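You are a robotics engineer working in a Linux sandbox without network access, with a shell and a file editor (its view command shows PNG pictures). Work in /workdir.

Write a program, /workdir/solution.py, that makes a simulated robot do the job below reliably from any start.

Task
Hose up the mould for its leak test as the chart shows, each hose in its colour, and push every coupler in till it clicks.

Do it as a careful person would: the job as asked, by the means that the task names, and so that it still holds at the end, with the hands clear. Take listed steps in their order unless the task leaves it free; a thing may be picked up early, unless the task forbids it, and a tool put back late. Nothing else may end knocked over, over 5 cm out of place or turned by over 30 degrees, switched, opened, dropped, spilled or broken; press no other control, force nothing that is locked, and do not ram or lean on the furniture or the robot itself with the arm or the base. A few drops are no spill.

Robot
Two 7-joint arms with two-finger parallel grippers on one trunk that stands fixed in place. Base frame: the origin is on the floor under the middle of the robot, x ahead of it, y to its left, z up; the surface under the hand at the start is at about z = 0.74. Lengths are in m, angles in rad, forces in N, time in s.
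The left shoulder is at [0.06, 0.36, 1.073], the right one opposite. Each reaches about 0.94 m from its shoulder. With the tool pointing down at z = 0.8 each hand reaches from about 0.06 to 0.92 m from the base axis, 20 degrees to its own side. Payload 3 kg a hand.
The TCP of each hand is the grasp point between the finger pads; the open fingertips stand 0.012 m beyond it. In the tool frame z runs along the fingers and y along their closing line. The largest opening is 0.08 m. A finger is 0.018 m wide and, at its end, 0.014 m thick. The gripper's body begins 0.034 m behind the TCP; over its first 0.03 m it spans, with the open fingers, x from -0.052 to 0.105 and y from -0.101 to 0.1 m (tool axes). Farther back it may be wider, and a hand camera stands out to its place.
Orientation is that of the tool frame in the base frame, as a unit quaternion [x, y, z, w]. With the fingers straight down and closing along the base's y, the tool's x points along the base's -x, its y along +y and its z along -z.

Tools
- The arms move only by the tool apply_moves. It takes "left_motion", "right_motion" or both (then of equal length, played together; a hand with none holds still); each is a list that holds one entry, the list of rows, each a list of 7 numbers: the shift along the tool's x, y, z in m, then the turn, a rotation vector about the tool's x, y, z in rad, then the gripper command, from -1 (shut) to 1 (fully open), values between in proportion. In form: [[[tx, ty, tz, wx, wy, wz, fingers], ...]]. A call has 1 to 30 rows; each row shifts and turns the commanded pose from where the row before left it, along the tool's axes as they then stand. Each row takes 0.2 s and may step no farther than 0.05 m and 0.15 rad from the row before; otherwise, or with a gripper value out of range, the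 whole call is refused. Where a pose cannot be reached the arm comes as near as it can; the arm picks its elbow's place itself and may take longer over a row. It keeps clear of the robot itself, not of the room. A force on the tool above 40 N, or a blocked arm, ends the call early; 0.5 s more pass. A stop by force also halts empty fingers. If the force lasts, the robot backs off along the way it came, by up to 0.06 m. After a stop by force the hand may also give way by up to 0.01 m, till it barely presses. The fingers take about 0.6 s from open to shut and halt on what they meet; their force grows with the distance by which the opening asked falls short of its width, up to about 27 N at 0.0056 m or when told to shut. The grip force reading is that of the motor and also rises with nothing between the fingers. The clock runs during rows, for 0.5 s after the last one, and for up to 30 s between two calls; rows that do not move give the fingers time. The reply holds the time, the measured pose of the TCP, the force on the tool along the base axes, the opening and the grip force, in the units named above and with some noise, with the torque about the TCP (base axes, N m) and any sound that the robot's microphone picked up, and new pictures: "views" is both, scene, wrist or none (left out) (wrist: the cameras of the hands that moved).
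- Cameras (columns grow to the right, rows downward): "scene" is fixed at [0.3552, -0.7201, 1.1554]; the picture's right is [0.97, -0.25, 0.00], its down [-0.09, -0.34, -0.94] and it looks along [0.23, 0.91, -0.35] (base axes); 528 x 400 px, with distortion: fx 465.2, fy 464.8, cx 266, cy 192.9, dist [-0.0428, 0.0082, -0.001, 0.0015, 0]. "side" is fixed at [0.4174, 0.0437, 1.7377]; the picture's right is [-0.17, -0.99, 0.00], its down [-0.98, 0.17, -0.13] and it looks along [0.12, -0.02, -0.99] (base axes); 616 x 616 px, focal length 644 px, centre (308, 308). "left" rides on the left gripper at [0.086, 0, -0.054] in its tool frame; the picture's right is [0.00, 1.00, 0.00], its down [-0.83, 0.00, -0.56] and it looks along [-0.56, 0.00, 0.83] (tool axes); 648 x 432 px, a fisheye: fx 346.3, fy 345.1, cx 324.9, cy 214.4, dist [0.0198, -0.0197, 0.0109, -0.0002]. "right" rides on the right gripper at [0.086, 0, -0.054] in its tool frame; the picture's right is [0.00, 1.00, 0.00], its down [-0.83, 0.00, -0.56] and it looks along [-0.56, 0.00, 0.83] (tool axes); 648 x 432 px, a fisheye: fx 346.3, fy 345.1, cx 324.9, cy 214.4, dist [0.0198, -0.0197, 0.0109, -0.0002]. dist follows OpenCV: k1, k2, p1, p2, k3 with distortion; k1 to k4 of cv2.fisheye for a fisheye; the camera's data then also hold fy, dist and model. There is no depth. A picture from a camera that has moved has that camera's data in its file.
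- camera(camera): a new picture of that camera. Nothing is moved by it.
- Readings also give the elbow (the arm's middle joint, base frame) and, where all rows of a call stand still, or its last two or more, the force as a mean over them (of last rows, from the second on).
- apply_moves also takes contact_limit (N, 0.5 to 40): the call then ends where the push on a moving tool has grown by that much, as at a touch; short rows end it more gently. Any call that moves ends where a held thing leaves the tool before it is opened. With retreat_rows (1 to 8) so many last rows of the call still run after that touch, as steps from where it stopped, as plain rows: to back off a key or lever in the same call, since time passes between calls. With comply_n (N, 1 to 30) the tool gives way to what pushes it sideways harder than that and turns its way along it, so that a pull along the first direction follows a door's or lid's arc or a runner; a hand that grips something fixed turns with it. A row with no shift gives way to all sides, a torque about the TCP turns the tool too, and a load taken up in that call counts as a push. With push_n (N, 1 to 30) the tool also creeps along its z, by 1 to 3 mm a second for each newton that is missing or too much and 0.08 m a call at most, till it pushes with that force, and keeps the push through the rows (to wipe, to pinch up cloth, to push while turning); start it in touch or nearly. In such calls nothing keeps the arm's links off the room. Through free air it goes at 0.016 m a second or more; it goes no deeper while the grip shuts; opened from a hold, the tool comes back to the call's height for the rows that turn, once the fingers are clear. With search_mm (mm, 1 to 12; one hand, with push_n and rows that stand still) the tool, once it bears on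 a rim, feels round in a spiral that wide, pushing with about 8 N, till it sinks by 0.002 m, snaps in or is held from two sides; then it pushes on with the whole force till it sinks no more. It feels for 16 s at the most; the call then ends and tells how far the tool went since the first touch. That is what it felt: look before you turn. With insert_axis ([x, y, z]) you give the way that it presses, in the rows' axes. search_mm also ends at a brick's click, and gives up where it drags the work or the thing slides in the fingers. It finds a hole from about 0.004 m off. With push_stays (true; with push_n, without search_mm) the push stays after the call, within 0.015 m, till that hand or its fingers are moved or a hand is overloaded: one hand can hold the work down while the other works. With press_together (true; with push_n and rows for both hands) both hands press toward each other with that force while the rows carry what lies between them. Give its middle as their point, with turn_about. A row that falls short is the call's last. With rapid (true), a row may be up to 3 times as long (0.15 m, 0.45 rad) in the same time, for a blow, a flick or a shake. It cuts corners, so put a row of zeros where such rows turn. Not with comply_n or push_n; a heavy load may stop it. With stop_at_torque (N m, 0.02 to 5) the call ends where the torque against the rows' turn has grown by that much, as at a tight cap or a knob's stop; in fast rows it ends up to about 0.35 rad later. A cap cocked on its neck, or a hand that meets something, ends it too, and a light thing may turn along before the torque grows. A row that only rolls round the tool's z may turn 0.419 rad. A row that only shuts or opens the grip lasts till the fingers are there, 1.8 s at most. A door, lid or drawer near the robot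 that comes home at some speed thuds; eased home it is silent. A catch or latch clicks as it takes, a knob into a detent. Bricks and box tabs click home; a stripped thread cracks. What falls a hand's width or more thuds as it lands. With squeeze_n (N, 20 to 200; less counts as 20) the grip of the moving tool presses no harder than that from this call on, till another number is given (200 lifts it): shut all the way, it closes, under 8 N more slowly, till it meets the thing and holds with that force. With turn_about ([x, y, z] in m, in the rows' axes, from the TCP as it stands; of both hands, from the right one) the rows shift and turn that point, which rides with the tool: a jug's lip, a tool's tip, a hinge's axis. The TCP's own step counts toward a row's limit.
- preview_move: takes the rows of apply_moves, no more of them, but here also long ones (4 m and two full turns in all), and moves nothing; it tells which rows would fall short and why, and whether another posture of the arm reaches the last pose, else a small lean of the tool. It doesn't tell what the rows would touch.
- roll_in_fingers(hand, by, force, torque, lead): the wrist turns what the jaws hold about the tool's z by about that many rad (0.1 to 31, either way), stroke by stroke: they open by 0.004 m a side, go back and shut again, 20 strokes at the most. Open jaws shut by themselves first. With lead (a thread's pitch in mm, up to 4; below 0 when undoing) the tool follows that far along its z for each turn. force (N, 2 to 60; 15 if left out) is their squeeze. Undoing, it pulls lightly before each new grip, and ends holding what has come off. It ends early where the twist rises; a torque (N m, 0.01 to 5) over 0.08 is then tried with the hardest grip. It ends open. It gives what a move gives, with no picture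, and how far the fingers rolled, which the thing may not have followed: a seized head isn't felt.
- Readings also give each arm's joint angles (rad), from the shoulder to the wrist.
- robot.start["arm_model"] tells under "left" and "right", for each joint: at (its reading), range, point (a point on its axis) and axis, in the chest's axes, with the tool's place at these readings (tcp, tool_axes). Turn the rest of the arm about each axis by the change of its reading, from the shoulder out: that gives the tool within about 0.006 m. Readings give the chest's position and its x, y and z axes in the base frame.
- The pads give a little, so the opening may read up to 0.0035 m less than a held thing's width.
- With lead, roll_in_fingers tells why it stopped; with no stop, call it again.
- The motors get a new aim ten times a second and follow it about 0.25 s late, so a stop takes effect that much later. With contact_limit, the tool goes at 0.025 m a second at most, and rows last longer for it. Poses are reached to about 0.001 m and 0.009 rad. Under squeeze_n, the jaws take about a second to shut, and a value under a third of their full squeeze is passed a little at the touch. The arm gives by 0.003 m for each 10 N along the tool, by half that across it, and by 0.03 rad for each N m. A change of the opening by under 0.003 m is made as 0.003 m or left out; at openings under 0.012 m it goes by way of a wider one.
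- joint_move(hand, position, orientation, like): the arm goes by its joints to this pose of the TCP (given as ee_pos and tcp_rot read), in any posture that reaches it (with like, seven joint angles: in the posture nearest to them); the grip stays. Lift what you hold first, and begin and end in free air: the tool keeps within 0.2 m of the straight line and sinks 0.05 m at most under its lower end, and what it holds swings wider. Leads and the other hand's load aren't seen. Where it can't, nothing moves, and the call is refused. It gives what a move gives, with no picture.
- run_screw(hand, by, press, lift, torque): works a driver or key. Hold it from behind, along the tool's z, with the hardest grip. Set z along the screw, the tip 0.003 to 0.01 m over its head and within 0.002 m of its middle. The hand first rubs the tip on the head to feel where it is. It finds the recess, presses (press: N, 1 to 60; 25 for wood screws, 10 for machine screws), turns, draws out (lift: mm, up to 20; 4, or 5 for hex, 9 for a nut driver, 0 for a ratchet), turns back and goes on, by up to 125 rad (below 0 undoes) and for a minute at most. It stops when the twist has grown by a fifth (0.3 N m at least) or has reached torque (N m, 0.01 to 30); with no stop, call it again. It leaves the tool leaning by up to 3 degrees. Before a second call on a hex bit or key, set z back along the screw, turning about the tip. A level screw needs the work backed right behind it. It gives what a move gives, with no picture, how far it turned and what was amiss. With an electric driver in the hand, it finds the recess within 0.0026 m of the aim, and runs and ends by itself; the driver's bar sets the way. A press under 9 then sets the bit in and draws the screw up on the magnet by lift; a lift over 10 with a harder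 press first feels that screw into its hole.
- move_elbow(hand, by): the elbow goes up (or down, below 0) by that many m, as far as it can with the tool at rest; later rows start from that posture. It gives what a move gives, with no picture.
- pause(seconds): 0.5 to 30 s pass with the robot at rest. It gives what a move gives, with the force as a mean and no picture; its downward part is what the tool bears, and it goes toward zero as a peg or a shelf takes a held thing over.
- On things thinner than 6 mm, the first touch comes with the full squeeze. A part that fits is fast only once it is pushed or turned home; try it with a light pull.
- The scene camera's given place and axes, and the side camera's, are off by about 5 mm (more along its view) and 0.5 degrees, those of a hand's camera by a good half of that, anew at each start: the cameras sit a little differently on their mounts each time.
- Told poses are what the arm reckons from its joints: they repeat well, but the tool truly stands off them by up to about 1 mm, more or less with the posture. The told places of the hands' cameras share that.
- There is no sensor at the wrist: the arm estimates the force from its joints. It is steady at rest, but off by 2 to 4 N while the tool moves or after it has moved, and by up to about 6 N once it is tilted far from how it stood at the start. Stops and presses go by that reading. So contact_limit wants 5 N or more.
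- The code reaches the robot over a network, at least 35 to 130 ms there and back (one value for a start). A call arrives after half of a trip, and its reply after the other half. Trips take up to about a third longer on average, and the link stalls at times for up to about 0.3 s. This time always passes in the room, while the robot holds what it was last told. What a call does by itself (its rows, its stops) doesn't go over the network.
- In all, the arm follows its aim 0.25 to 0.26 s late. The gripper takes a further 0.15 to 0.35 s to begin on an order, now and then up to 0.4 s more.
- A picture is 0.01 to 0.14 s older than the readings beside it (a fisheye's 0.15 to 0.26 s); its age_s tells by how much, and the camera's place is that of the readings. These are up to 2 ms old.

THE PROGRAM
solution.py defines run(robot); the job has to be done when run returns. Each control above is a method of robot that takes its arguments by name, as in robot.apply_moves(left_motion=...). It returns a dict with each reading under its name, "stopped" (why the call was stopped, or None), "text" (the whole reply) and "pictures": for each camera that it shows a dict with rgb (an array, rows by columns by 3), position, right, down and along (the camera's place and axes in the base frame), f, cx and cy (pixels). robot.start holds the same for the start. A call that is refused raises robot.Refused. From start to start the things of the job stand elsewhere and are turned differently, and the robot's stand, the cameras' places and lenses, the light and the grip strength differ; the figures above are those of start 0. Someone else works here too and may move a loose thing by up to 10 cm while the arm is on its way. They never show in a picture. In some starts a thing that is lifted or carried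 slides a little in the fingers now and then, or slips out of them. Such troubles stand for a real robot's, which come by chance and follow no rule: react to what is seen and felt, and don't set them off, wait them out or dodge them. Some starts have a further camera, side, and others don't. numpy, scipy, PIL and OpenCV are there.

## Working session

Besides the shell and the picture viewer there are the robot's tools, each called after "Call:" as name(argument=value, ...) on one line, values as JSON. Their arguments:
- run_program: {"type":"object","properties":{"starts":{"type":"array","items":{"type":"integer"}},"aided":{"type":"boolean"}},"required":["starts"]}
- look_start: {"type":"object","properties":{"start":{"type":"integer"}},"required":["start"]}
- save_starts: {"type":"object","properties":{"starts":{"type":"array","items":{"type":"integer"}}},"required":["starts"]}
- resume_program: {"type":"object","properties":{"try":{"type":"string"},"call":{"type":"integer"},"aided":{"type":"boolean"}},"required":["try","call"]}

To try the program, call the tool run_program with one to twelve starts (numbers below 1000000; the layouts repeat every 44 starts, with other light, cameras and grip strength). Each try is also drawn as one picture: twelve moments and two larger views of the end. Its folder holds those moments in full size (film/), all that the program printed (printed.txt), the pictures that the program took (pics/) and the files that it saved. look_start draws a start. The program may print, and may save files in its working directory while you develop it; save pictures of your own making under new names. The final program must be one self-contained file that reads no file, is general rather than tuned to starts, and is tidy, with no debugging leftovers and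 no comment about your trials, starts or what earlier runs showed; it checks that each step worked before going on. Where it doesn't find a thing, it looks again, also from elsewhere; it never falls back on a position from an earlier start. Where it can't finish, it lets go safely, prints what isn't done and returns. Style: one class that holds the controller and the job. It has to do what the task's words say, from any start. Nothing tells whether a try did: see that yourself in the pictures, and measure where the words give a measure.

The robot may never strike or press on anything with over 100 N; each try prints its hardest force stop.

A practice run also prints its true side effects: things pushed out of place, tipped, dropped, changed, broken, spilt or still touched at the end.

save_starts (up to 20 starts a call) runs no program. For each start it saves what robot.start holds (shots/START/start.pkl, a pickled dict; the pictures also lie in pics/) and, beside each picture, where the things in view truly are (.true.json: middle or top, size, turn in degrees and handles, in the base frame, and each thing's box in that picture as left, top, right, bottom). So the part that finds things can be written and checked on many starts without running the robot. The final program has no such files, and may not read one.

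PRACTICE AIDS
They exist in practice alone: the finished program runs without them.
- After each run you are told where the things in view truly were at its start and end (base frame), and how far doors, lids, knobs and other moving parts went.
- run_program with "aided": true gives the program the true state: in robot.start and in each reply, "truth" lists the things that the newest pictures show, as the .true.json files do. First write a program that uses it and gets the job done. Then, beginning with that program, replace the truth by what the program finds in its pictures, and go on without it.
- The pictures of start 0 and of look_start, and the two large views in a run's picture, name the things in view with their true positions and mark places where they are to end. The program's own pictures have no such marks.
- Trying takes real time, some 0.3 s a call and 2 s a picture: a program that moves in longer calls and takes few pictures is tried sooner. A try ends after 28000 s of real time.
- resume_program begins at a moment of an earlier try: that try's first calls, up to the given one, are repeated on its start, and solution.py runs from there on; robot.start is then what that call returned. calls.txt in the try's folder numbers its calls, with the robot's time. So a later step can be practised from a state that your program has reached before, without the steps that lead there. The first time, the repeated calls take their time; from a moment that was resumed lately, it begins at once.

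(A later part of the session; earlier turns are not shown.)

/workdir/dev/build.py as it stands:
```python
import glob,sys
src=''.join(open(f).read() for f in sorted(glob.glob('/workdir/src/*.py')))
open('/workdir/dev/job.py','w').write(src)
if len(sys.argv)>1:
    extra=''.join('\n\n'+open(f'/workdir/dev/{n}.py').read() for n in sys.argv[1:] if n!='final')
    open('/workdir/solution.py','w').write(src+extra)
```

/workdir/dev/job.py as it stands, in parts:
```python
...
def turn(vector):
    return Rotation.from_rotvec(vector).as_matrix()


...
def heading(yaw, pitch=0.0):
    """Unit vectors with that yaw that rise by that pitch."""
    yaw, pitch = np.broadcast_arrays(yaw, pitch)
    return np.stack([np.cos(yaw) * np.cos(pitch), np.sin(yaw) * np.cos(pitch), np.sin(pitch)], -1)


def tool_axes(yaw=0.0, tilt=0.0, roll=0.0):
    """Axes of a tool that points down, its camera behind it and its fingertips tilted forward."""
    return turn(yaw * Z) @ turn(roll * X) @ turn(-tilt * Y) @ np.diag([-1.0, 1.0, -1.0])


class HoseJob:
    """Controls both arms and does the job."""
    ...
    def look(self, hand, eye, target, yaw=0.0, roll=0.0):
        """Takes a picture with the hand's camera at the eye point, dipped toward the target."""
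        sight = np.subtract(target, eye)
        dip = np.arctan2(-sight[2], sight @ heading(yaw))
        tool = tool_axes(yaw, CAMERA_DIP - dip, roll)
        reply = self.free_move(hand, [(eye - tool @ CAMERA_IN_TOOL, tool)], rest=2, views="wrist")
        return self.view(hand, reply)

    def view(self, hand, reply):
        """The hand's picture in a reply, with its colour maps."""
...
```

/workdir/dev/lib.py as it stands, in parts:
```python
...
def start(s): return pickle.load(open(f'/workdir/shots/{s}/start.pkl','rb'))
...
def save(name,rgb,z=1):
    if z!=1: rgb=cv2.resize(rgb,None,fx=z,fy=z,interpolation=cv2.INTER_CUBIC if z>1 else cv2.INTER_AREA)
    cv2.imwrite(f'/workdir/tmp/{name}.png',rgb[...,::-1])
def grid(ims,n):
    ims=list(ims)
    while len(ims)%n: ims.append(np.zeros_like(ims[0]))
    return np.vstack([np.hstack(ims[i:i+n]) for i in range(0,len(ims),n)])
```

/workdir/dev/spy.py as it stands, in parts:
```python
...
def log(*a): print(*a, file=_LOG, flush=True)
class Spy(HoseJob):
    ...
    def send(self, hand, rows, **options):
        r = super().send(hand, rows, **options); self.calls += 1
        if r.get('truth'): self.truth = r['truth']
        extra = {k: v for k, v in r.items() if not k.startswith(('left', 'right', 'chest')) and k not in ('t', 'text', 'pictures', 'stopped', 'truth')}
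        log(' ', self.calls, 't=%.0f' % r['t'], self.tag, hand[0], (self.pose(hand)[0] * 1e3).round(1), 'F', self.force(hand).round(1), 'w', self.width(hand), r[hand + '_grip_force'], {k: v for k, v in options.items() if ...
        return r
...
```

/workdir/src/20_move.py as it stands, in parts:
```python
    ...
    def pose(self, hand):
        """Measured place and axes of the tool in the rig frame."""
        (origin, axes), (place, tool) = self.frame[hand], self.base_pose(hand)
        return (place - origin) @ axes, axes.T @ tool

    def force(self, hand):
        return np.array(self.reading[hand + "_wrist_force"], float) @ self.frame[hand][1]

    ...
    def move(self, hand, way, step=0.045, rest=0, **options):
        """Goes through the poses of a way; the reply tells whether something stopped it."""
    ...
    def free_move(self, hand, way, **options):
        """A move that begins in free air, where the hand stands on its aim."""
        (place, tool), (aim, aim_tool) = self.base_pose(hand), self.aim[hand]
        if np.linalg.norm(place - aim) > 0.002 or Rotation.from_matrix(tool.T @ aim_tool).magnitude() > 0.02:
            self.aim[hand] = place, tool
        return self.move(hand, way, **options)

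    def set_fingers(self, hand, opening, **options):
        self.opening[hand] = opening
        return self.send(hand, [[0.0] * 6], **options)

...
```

View /workdir/runs/008_start0/film.png

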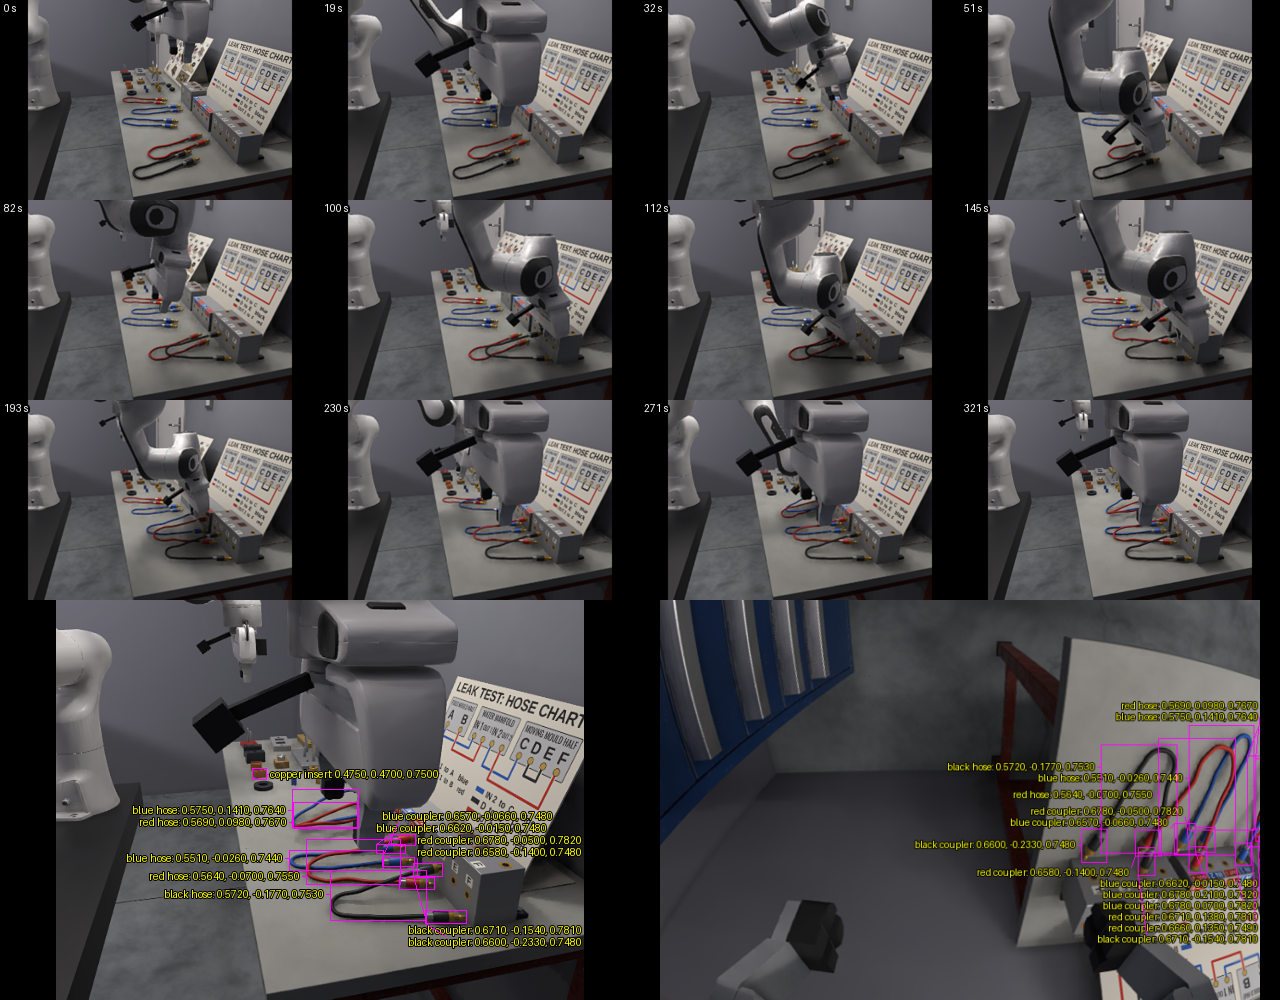

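```bash
cd /workdir; grep -E " push " runs/008_start0/log.txt | grep -o -E "^ +[0-9]+|'heard': '[^']*'|first touch': [^]]*" | tr '\n' ' '; cat > dev/rec.py <<'EOF'
from lib import *
import job, importlib, os
from job import *
np.set_printoptions(precision=3,suppress=True,linewidth=170)
def rundir(r): return glob.glob(f'/workdir/runs/{r:03d}_*')[0] if isinstance(r,int) else r
def records(r):
    d=rundir(r);out=[];f=open(d+'/views.pkl','rb')
    J=[(n,json.load(open(n))) for n in sorted(glob.glob(d+'/pics/*_left.json')+glob.glob(d+'/pics/*_right.json'))]
    k=0
    while True:
        try: x=pickle.load(f)
        except EOFError: break
        for i in list(range(k,len(J)))+list(range(k)):
            n,m=J[i]
            if np.allclose(m['position'],x['picture']['position'],atol=6e-5) and abs(m['age_s']-x['picture']['age_s'])<1e-3: x['file']=n[:-4]+'png';k=i+1;break
        out.append(x)
    return out
def rgb(x): return cv2.imread(x['file'])[...,::-1].copy()
class _R: start=start(0)
def mk(recs):
    j=HoseJob(_R);V=[]
    for x in recs:
        h=x['hand'];j.frame[h]=x['frame'];j.mount[h]=x['mount'];j.reading.update(x['reading'])
        V.append(j.view(h,{'pictures':{h:dict(x['picture'],rgb=rgb(x))}}))
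    return j,V
def surveys(R,tag='survey',n=3):
    S=[x for x in R if x['tag']==tag];return [S[i:i+n] for i in range(0,len(S)-n+1,n)]
def true_couplers(x):
    o,a=x['frame'];H=[];k=-1
    for t in x['truth'] or []:
        if t['name'].endswith(' hose'):k+=1
        elif 'coupler' in t['name']:
            u=heading(np.radians(t['yaw']+90),np.radians(90-t['tilt']))
            H.append((t['name'].split()[0],k,(np.array(t['centre'])-o)@a,u@a))
    return H
EOF
cd dev; python3 -c "
from rec import *
R=records(8);S=surveys(R);print(len(S))
save('a',grid([rgb(x) for s in (S[0],S[4],S[-1]) for x in s],3),.9)"
```

```text
  31 first touch': [0.0032, 0.0005, 0.001   44 first touch': [-0.0001, -0.0002, 0.0013   57 first touch': [0.0182, 0.0004, -0.0017 'heard': 'snap'   70 first touch': [0.0, -0.0009, 0.0037   83 first touch': [0.0011, -0.0021, 0.0059   100 first touch': [0.0171, 0.0041, 0.001 'heard': 'snap'   113 first touch': [0.0162, 0.0009, 0.0062 'heard': 'snap'   126 first touch': [0.0119, 0.0001, 0.0012 'heard': 'snap'   139 first touch': [0.0008, 0.001, 0.0003 11
```

View /workdir/tmp/a.png

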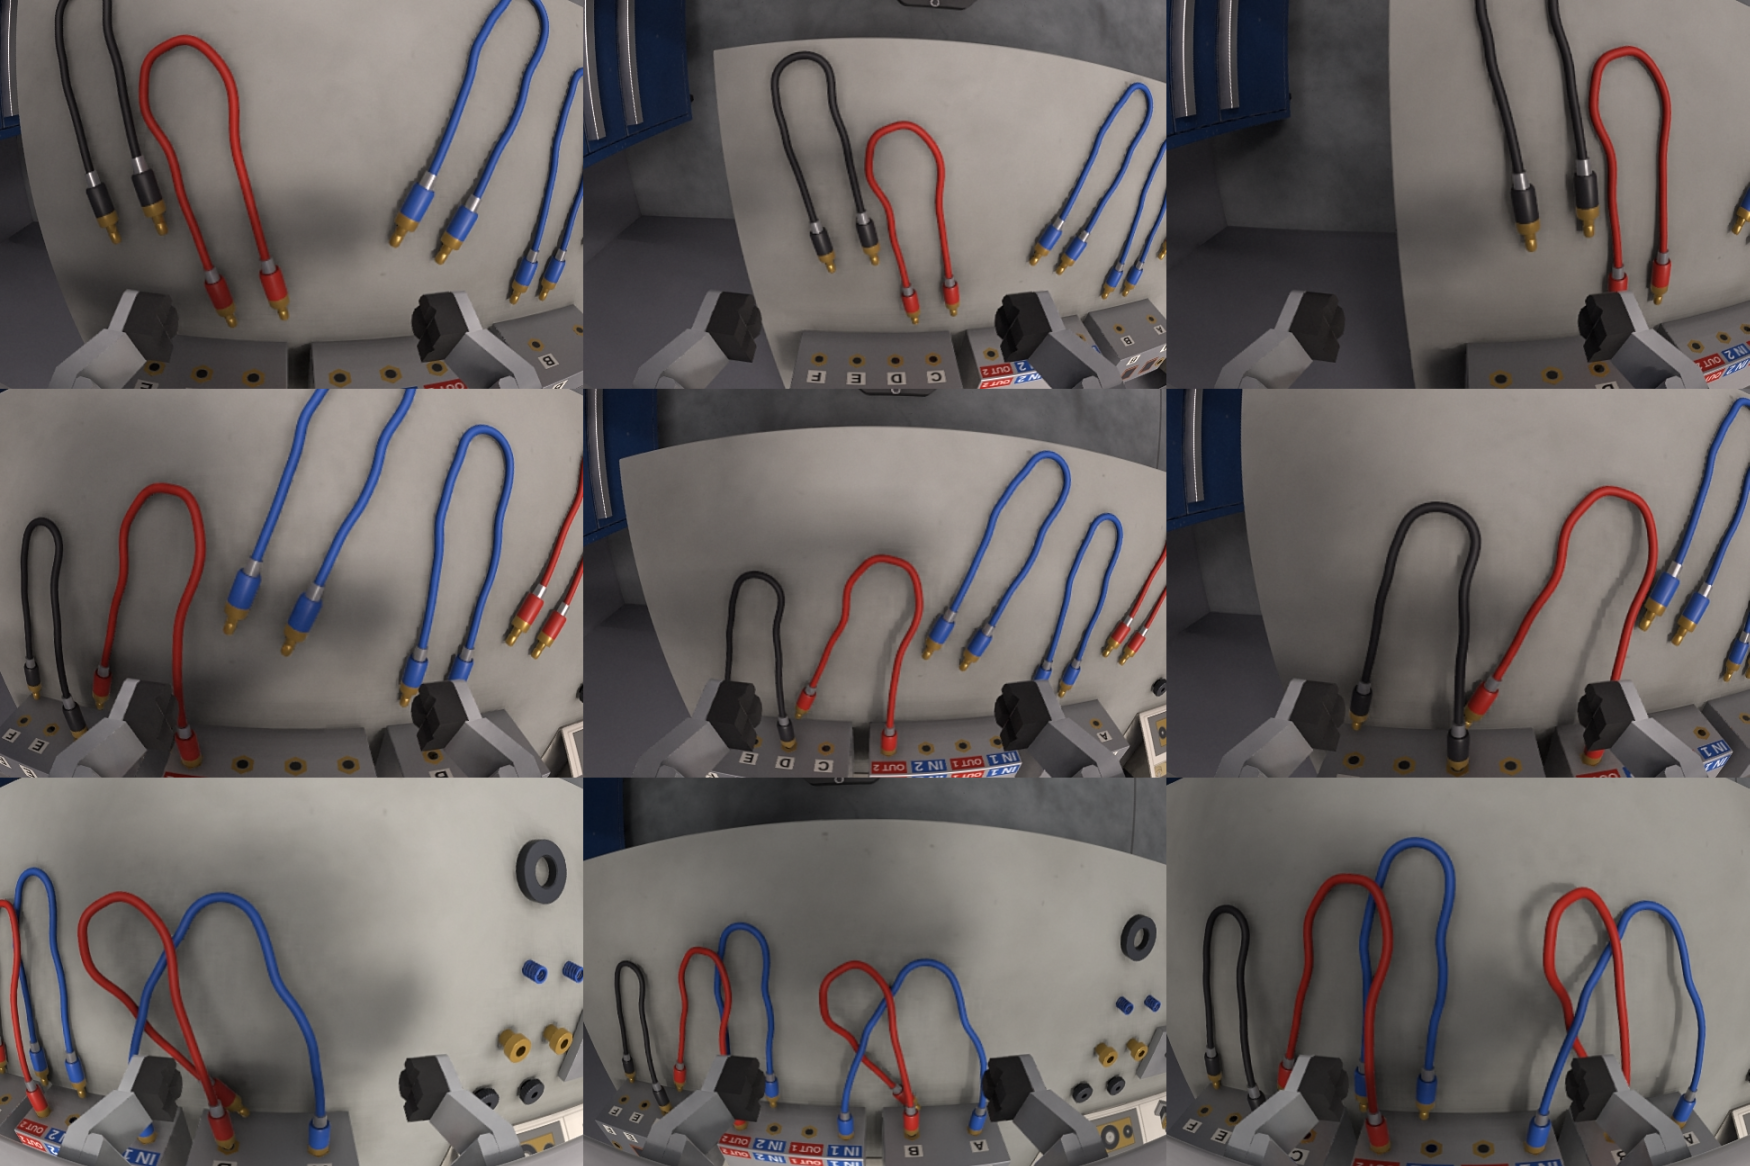

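```bash
cd /workdir; python3 - <<'EOF'
s=open('dev/spy.py').read()
s=s.replace("""        extra = {k: v for k, v in r.items() if not k.startswith(('left', 'right', 'chest')) and k not in ('t', 'text', 'pictures', 'stopped', 'truth')}
""","""        extra = ' '.join(str(v) for k, v in r.items() if not k.startswith(('left', 'right', 'chest', 'stop')) and k not in ('t', 'text', 'pictures', 'truth'))
        stop = r['stopped'] and ('TOUCH' if 'as was asked' in r['stopped'] else 'FORCE40' if 'passed its limit' in r['stopped'] else 'SANK' if 'sank' in r['stopped'] else r['stopped'][:110])
""").replace("{k: v for k, v in options.items() if k != 'views'} or '', r['stopped'] or '', extra or '')","stop or '', extra)")
open('dev/spy.py','w').write(s)
EOF
cat > dev/e5.py <<'EOF'
def run(robot):
    j=Spy(robot);h='right';j.frame[h]=(np.array([.6899,.0013,.7417]),turn(.0034*Z));j.opening[h]=0.0
    for y,yaw,tilt in ((-.05,0,10),(-.05,.3,10),(-.05,.3,16),(-.05,.6,10),(.075,0,10),(.075,-.3,10),(.075,-.3,16),(.075,0,0)):
        R=tool_axes(yaw,np.radians(tilt));j.tag='go';p=j.pose(h)[0]
        j.free_move(h,[(np.array([-.1,p[1],.07]),R),(np.array([-.1,y,.07]),R),(np.array([-.09,y,.016]),R)])
        j.tag=f'probe y{y} yaw{yaw} tilt{tilt}';j.move(h,[(np.array([-.005,y,.016]),R)],step=.004,contact_limit=6)
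        j.tag='go';j.move(h,[(np.array([-.1,y,.016]),R)])
    R=tool_axes(0,np.radians(30));j.free_move(h,[(np.array([-.1,y,.07]),R),(np.array([-.04,-.055,.07]),R),(np.array([-.04,-.055,.045]),R)])
    j.tag='probe cam30';j.move(h,[(np.array([-.04,-.055,.005]),R)],step=.003,contact_limit=6)
    R=tool_axes(0,np.radians(10));j.tag='go';j.move(h,[(np.array([-.04,-.055,.05]),R),(np.array([-.04,-.055,.025]),R)])
    j.tag='probe table';j.move(h,[(np.array([-.04,-.055,.005]),R)],step=.002,contact_limit=6)
    # plug the red coupler and press on its hose
    c=np.array([.629,-.098,.748])-j.frame[h][0];yaw=np.radians(14);R1=tool_axes(yaw,np.radians(10));g=c-.009*heading(yaw);g[2]=.0135
    j.tag='go';j.move(h,[(np.array([-.04,-.055,.06]),R)]);j.opening[h]=.03;j.free_move(h,[(g+.05*Z,R1),(g+.02*Z,R1)]);j.move(h,[(g,R1)],step=.005);j.set_fingers(h,0)
    goal=np.array([-.043,-.05,.048]);j.move(h,[(g+.04*Z,R1),(goal-.01*X,R),(goal,R)],step=.02)
    j.tag='probe in'
    for x in (-.034,-.026,-.022,-.019,-.017,-.015,-.013):
        r=j.move(h,[(np.array([x,-.05,.048]),R)],step=.002)
        if r.get('heard'):break
    j.move(h,[(j.pose(h)[0],R)]);j.set_fingers(h,.026);j.tag='go';j.move(h,[(np.array([-.03,-.05,.09]),R)]);j.set_fingers(h,0)
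    for x in (-.06,-.075,-.10):
        j.tag='go';j.free_move(h,[(np.array([x,-.05,.09]),R),(np.array([x,-.05,.065]),R)],rest=2)
        j.tag=f'probe down {x}'
        for z in (.05,.04,.03,.02):
            j.move(h,[(np.array([x,-.05,z]),R)],step=.004,rest=2)
            if j.force(h)[2]>12:break
        j.tag='go';j.move(h,[(np.array([x,-.05,.09]),R)])
    j.free_move(h,[(np.array([-.058,-.02,.09]),R),(np.array([-.058,-.02,.04]),R)]);j.tag='probe side'
    for y in (-.035,-.045,-.055):
        j.move(h,[(np.array([-.058,y,.04]),R)],step=.004,rest=2)
        if j.force(h)[1]>10:break
    j.tag='go';j.move(h,[(np.array([-.058,-.02,.04]),R),(np.array([-.058,-.02,.09]),R)])
    j.set_fingers(h,.026);j.free_move(h,[(np.array([-.021,-.05,.09]),R),(np.array([-.021,-.05,.045]),R)],step=.02);j.set_fingers(h,0);j.tag='probe pull'
    for x in np.arange(-.023,-.04,-.002):
        j.move(h,[(np.array([x,-.05,.045]),R)],step=.002)
    j.move(h,[(np.array([-.06,-.05,.045]),R)],step=.004);j.view(h,j.set_fingers(h,0,views='wrist'))
EOF
python3 dev/build.py spy e5
```

```text
(no output)
```

Call:
run_program(starts=[0], aided=true)

```text
start 0: the program ran to its end; ended at 121 s after 77 calls; force stops 0; side effects: lt red a is still touched; picture: runs/009_start0/film.png
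truly, at the start (base frame, m): blue hose middle [0.473, 0.055, 0.744]; blue coupler middle [0.582, 0.033, 0.748], turned -112.0 degrees; blue coupler middle [0.566, -0.006, 0.748], turned -112.0 degrees; blue hose middle [0.524, 0.149, 0.744]; blue coupler middle [0.635, 0.161, 0.748], turned -94.0 degrees; blue coupler middle [0.632, 0.119, 0.748], turned -94.0 degrees; red hose middle [0.491, 0.279, 0.744]; red coupler middle [0.599, 0.254, 0.748], turned -114.0 degrees; red coupler middle [0.582, 0.216, 0.748], turned -114.0 degrees; red hose middle [0.528, -0.144, 0.744]; red coupler middle [0.629, -0.098, 0.748], turned -76.0 degrees; red coupler middle [0.639, -0.139, 0.748], turned -76.0 degrees; black hose middle [0.467, -0.225, 0.744]; black coupler middle [0.558, -0.182, 0.748], turned -77.0 degrees; black coupler middle [0.567, -0.223, 0.748], turned -77.0 degrees; guide bush middle [0.62, 0.38, 0.753], turned -90.0 degrees
truly, at the end (base frame, m): blue hose middle [0.473, 0.055, 0.744]; blue coupler middle [0.582, 0.033, 0.748], turned -112.0 degrees; blue coupler middle [0.566, -0.006, 0.748], turned -112.0 degrees; blue hose middle [0.524, 0.149, 0.744]; blue coupler middle [0.635, 0.161, 0.748], turned -94.0 degrees; blue coupler middle [0.632, 0.119, 0.748], turned -94.0 degrees; red hose middle [0.491, 0.279, 0.744]; red coupler middle [0.599, 0.254, 0.748], turned -114.0 degrees; red coupler middle [0.582, 0.216, 0.748], turned -114.0 degrees; red hose middle [0.532, -0.081, 0.754]; red coupler middle [0.637, -0.051, 0.782], turned -90.0 degrees; red coupler middle [0.641, -0.125, 0.748], turned -101.0 degrees; black hose middle [0.467, -0.225, 0.744]; black coupler middle [0.558, -0.182, 0.748], turned -77.0 degrees; black coupler middle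 [0.567, -0.223, 0.748], turned -77.0 degrees; hose chart middle [0.86, 0.015, 0.883], turned -90.0 degrees
```

```bash
cd /workdir; grep probe runs/009_start0/log.txt
```

```text
  2 t=6 probe y-0.05 yaw0 tilt10 r [-43.8 -50.5  15.1] F [-0.7 -0.3  0. ] w 0.0 20.8 TOUCH 
  5 t=12 probe y-0.05 yaw0.3 tilt10 r [-47.  -49.5  16.3] F [-0.6 -0.4 -0.9] w 0.0 21.0 TOUCH 
  8 t=19 probe y-0.05 yaw0.3 tilt16 r [-33.6 -49.7  17.8] F [-1.3  1.8  2.8] w 0.0 21.4 TOUCH 
  11 t=24 probe y-0.05 yaw0.6 tilt10 r [-64.3 -49.6  14.8] F [-3.2 -0.5  3.4] w 0.0 21.3 TOUCH 
  14 t=31 probe y0.075 yaw0 tilt10 r [-44.   74.5  15.4] F [ 1.3 -0.1 -0.3] w 0.0 21.4 TOUCH 
  17 t=37 probe y0.075 yaw-0.3 tilt10 r [-46.2  75.2  17.1] F [-0.5 -0.5 -0.6] w 0.0 21.1 TOUCH 
  20 t=43 probe y0.075 yaw-0.3 tilt16 r [-41.   74.5  15.3] F [ 0.8 -0.  -0.8] w 0.0 21.1 TOUCH 
  23 t=48 probe y0.075 yaw0 tilt0 r [-52.1  74.7  16.3] F [-2.1 -0.6 -0.2] w 0.0 21.6 TOUCH 
  26 t=55 probe cam30 r [-39.5 -54.4  13.9] F [ 0.4 -0.8  0.1] w 0.0 21.3 TOUCH 
  28 t=58 probe table r [-39.6 -54.8  20.8] F [ 0.3 -0.4  0.9] w 0.0 21.4 TOUCH 
  34 t=66 probe in r [-34.2 -50.1  48.5] F [0.2 0.4 0.6] w 0.0148 27.3  
  35 t=68 probe in r [-27.7 -50.1  48.3] F [-4.   1.2  2.9] w 0.0148 27.2  
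  36 t=69 probe in r [-26.1 -49.5  48.3] F [-10.5  -0.9   3.5] w 0.0148 26.9  
  37 t=70 probe in r [-21.8 -49.6  47.9] F [-8.7  0.4  1.7] w 0.0148 27.1  snap
  38 t=71 probe in r [-21.8 -49.6  47.9] F [-0.5  1.3 -1. ] w 0.0148 26.7  
  39 t=72 probe in r [-21.5 -49.9  47.9] F [ 0.2  0.5 -0.4] w 0.0258 0.0  
  43 t=77 probe down -0.06 r [-60.3 -50.   51.3] F [1.1 0.9 0.5] w 0.0 21.2  
  44 t=79 probe down -0.06 r [-59.3 -49.8  44.6] F [-0.9 -0.3  9.3] w 0.0 21.3  
  45 t=80 probe down -0.06 r [-58.8 -49.2  39.9] F [-2.3 -0.7 18.7] w 0.0 21.1  
  48 t=84 probe down -0.075 r [-75.3 -50.5  50.2] F [ 1.7 -0.2  0.5] w 0.0 20.9  
  49 t=86 probe down -0.075 r [-74.3 -50.2  42.3] F [2.2 0.3 3.5] w 0.0 20.9  
  50 t=88 probe down -0.075 r [-73.1 -49.7  35.9] F [ 3.8 -0.5  8.5] w 0.0 20.7  
  51 t=89 probe down -0.075 r [-71.9 -48.9  29.8] F [ 3.8 -1.9 14.6] w 0.0 21.2  
  54 t=93 probe down -0.1 r [-100.   -50.2   50.5] F [ 0.8  0.3 -0.2] w 0.0 21.1  
  55 t=95 probe down -0.1 r [-100.1  -50.4   40.1] F [ 1.1 -0.5  0.5] w 0.0 21.1  
  56 t=96 probe down -0.1 r [-100.7  -50.7   30.6] F [2.1 0.4 1.6] w 0.0 21.3  
  57 t=98 probe down -0.1 r [-99.8 -49.9  22.3] F [ 2.2 -0.5  4.4] w 0.0 21.2  
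  60 t=102 probe side r [-58.8 -34.7  40.1] F [1.3 1.6 0.4] w 0.0 20.7  
  61 t=104 probe side r [-58.7 -41.5  40.6] F [ 0.9  7.8 -0.2] w 0.0 20.9  
  62 t=105 probe side r [-59.3 -47.3  41.5] F [ 3.9 17.5 -0.6] w 0.0 21.1  
  67 t=111 probe pull r [-21.9 -50.1  44.8] F [ 8.2  3.4 -0.3] w 0.0146 26.9  
  68 t=112 probe pull r [-23.  -49.8  44.5] F [10.   2.9  0. ] w 0.0146 26.7  
  69 t=113 probe pull r [-27.2 -49.8  44.6] F [ 4.   0.8 -0.1] w 0.0146 27.4  
  70 t=114 probe pull r [-29.1 -49.8  44.5] F [ 4.  -0.3 -1. ] w 0.0146 27.1  
  71 t=115 probe pull r [-32.4 -50.   44.5] F [-0.6 -0.2 -0.4] w 0.0146 26.8  pop
  72 t=116 probe pull r [-34.2 -49.8  44.5] F [ 0.1 -0.9 -0.5] w 0.0146 27.4  
  73 t=117 probe pull r [-35.7 -49.7  45.1] F [ 0.7 -0.4 -0.7] w 0.0146 26.7  
  74 t=118 probe pull r [-38.1 -50.1  44.7] F [ 1.2 -0.8 -0.2] w 0.0146 26.8  
  75 t=118 probe pull r [-39.4 -50.   44.6] F [ 1.3 -1.  -0.2] w 0.0146 27.0  
  76 t=120 probe pull r [-61.  -50.3  45.4] F [2.  0.4 0.2] w 0.0146 27.0  
  77 t=121 probe pull r [-61.  -50.4  45.3] F [1.7 0.3 0. ] w 0.0146 27.5  
```

```bash
cd /workdir; cat > dev/e6.py <<'EOF'
def run(robot):
    j=Spy(robot);h='left';O=np.array([.690,.0002,.7395]);j.frame[h]=(O,np.eye(3))
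    def second():
        T=robot.camera(camera=h)['truth'];T=[t for t in T if t['name']=='blue coupler' and t['centre'][2]<.77]
        t=max(T,key=lambda t:t['centre'][1]);c=np.array(t['centre'])-O;return c,np.radians((t['yaw']+180)%180-90)
    def pick(c,yaw,tilt=22):
        hy=np.clip(yaw,-.2,.2) if c[0]>-.05 else yaw
        R=tool_axes(hy,np.radians(tilt));g=c-.010*heading(yaw);g[2]=.0155;j.opening[h]=.03;j.tag='pick'
        j.free_move(h,[(g+.07*Z,R)]);j.move(h,[(g,R)],step=.008);j.set_fingers(h,0);return g,R
    def away():
        j.set_fingers(h,.026);p,R=j.pose(h);j.tag='away';j.free_move(h,[(p+.08*Z,R)]);j.opening[h]=.08;j.look(h,np.array([-.2,.13,.2]),[-.1,.13,0])
    g,R=pick(np.array([.635,.161,.748])-O,np.radians(-4),10);R=tool_axes(0,np.radians(10))
    goal=np.array([-.044,.21,.0497]);j.move(h,[(g+.036*Z,R),(goal,R)],step=.02)
    for x in (-.030,-.022,-.019,-.017,-.015):
        if j.move(h,[(np.array([x,.21,.0497]),R)],step=.003).get('heard'):break
    j.move(h,[(j.pose(h)[0],R)]);away()
    for x,y,yaw in ((-.07,.12,-15),(-.10,.12,-15),(-.06,.09,-20),(-.06,.06,-30),(-.06,.15,0),(-.10,.15,0),(-.05,.07,0),(-.05,.0,0)):
        c,cy=second();log('REST',c*1e3,np.degrees(cy));g,R0=pick(c,cy)
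        yaw=np.radians(yaw);R=tool_axes(yaw,np.radians(22));goal=np.array([x,y,.016])-.010*heading(yaw);j.tag='put';log('PUT',x,y,np.degrees(yaw))
        j.move(h,[(g+[-.008,0,.004],R0),(goal+.004*Z,R),(goal,R)],step=.012,rest=3);away()
    c,cy=second();log('REST',c*1e3,np.degrees(cy))
EOF
python3 dev/build.py spy e6
```

```text
(no output)
```

Call:
run_program(starts=[0], aided=true)

```text
start 0: the program ran to its end; ended at 109 s after 76 calls; force stops 1, the hardest at 40 N; side effects: none; picture: runs/010_start0/film.png
truly, at the start (base frame, m): blue hose middle [0.473, 0.055, 0.744]; blue coupler middle [0.582, 0.033, 0.748], turned -112.0 degrees; blue coupler middle [0.566, -0.006, 0.748], turned -112.0 degrees; blue hose middle [0.524, 0.149, 0.744]; blue coupler middle [0.635, 0.161, 0.748], turned -94.0 degrees; blue coupler middle [0.632, 0.119, 0.748], turned -94.0 degrees; red hose middle [0.491, 0.279, 0.744]; red coupler middle [0.599, 0.254, 0.748], turned -114.0 degrees; red coupler middle [0.582, 0.216, 0.748], turned -114.0 degrees; red hose middle [0.528, -0.144, 0.744]; red coupler middle [0.629, -0.098, 0.748], turned -76.0 degrees; red coupler middle [0.639, -0.139, 0.748], turned -76.0 degrees; black hose middle [0.467, -0.225, 0.744]; black coupler middle [0.558, -0.182, 0.748], turned -77.0 degrees; black coupler middle [0.567, -0.223, 0.748], turned -77.0 degrees; guide bush middle [0.62, 0.38, 0.753], turned -90.0 degrees
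truly, at the end (base frame, m): blue hose middle [0.473, 0.049, 0.744]; blue coupler middle [0.572, 0.003, 0.748], turned -125.0 degrees; blue coupler middle [0.564, -0.013, 0.748], turned -115.0 degrees; blue hose middle [0.563, 0.184, 0.754]; blue coupler middle [0.677, 0.21, 0.782], turned -89.0 degrees; blue coupler middle [0.658, 0.114, 0.748], turned -113.0 degrees; red hose middle [0.491, 0.279, 0.744]; red coupler middle [0.599, 0.254, 0.748], turned -114.0 degrees; red coupler middle [0.582, 0.216, 0.748], turned -114.0 degrees; red hose middle [0.528, -0.144, 0.744]; red coupler middle [0.629, -0.098, 0.748], turned -76.0 degrees; red coupler middle [0.639, -0.139, 0.748], turned -76.0 degrees; black hose middle [0.467, -0.225, 0.744]; black coupler middle [0.558, -0.182, 0.748], turned -77.0 degrees; black coupler middle [0.567, -0.223, 0.748], turned -77.0 degrees; guide bush middle [0.62, 0.38, 0.753], turned -90.0 degrees
```

```bash
cd /workdir; grep -E "REST|PUT|snap|FORCE| put .* w 0.01" runs/010_start0/log.txt; cd dev; python3 -c "
from rec import *
R=records(10)
save('a',grid([rgb(x)[:,100:560] for x in R],5),.7)"
```

```text
  7 t=10 pick l [-22.5 210.5  48.2] F [-9.1  2.4  1.1] w 0.0148 26.9  snap
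REST [-42.  115.8   8.5] -27.0
PUT -0.07 0.12 -14.999999999999998
  15 t=21 put l [-79.9 122.7  15.7] F [ 1.9 -0.8  1.4] w 0.0146 26.5  
REST [-46.  104.8   8.5] -31.0
PUT -0.1 0.12 -14.999999999999998
  22 t=33 put l [-109.6  122.7   15.8] F [ 0.8 -0.2 -0.2] w 0.0146 27.4  
REST [-63.   88.8   8.5] -41.0
  27 t=42 pick l [-69.4  95.9  15.5] F [1.5 0.7 0.3] w 0.03 0.0 FORCE40 
PUT -0.06 0.09 -20.0
  29 t=46 put l [-70.3  93.3  15.9] F [ 1.8  0.3 -0.7] w 0.0146 26.8  
REST [-59.   88.8   8.5] -38.0
PUT -0.06 0.06 -29.999999999999996
  36 t=57 put l [-69.3  64.4  16.4] F [ 2.3 -0.3 -0.6] w 0.0146 27.4  
REST [-62.   62.8   8.5] -44.0
PUT -0.06 0.15 0.0
  43 t=70 put l [-70.2 149.5  16.3] F [1.1 1.3 0.1] w 0.0146 26.8  
REST [-28.  131.8   8.5] -17.0
PUT -0.1 0.15 0.0
  50 t=82 put l [-109.9  149.8   16.7] F [ 2.2 -1.   0.5] w 0.0146 27.1  
REST [-40.   92.8   8.5] -31.0
PUT -0.05 0.07 0.0
  57 t=93 put l [-59.2  69.4  16.5] F [ 2.2  1.3 -0.4] w 0.0146 26.9  
REST [-47.   81.8   8.5] -36.0
PUT -0.05 0.0 0.0
  64 t=105 put l [-60.    0.4  16.9] F [2.2 0.9 0. ] w 0.0146 26.8  
REST [-32.  113.8   8.5] -23.0
```

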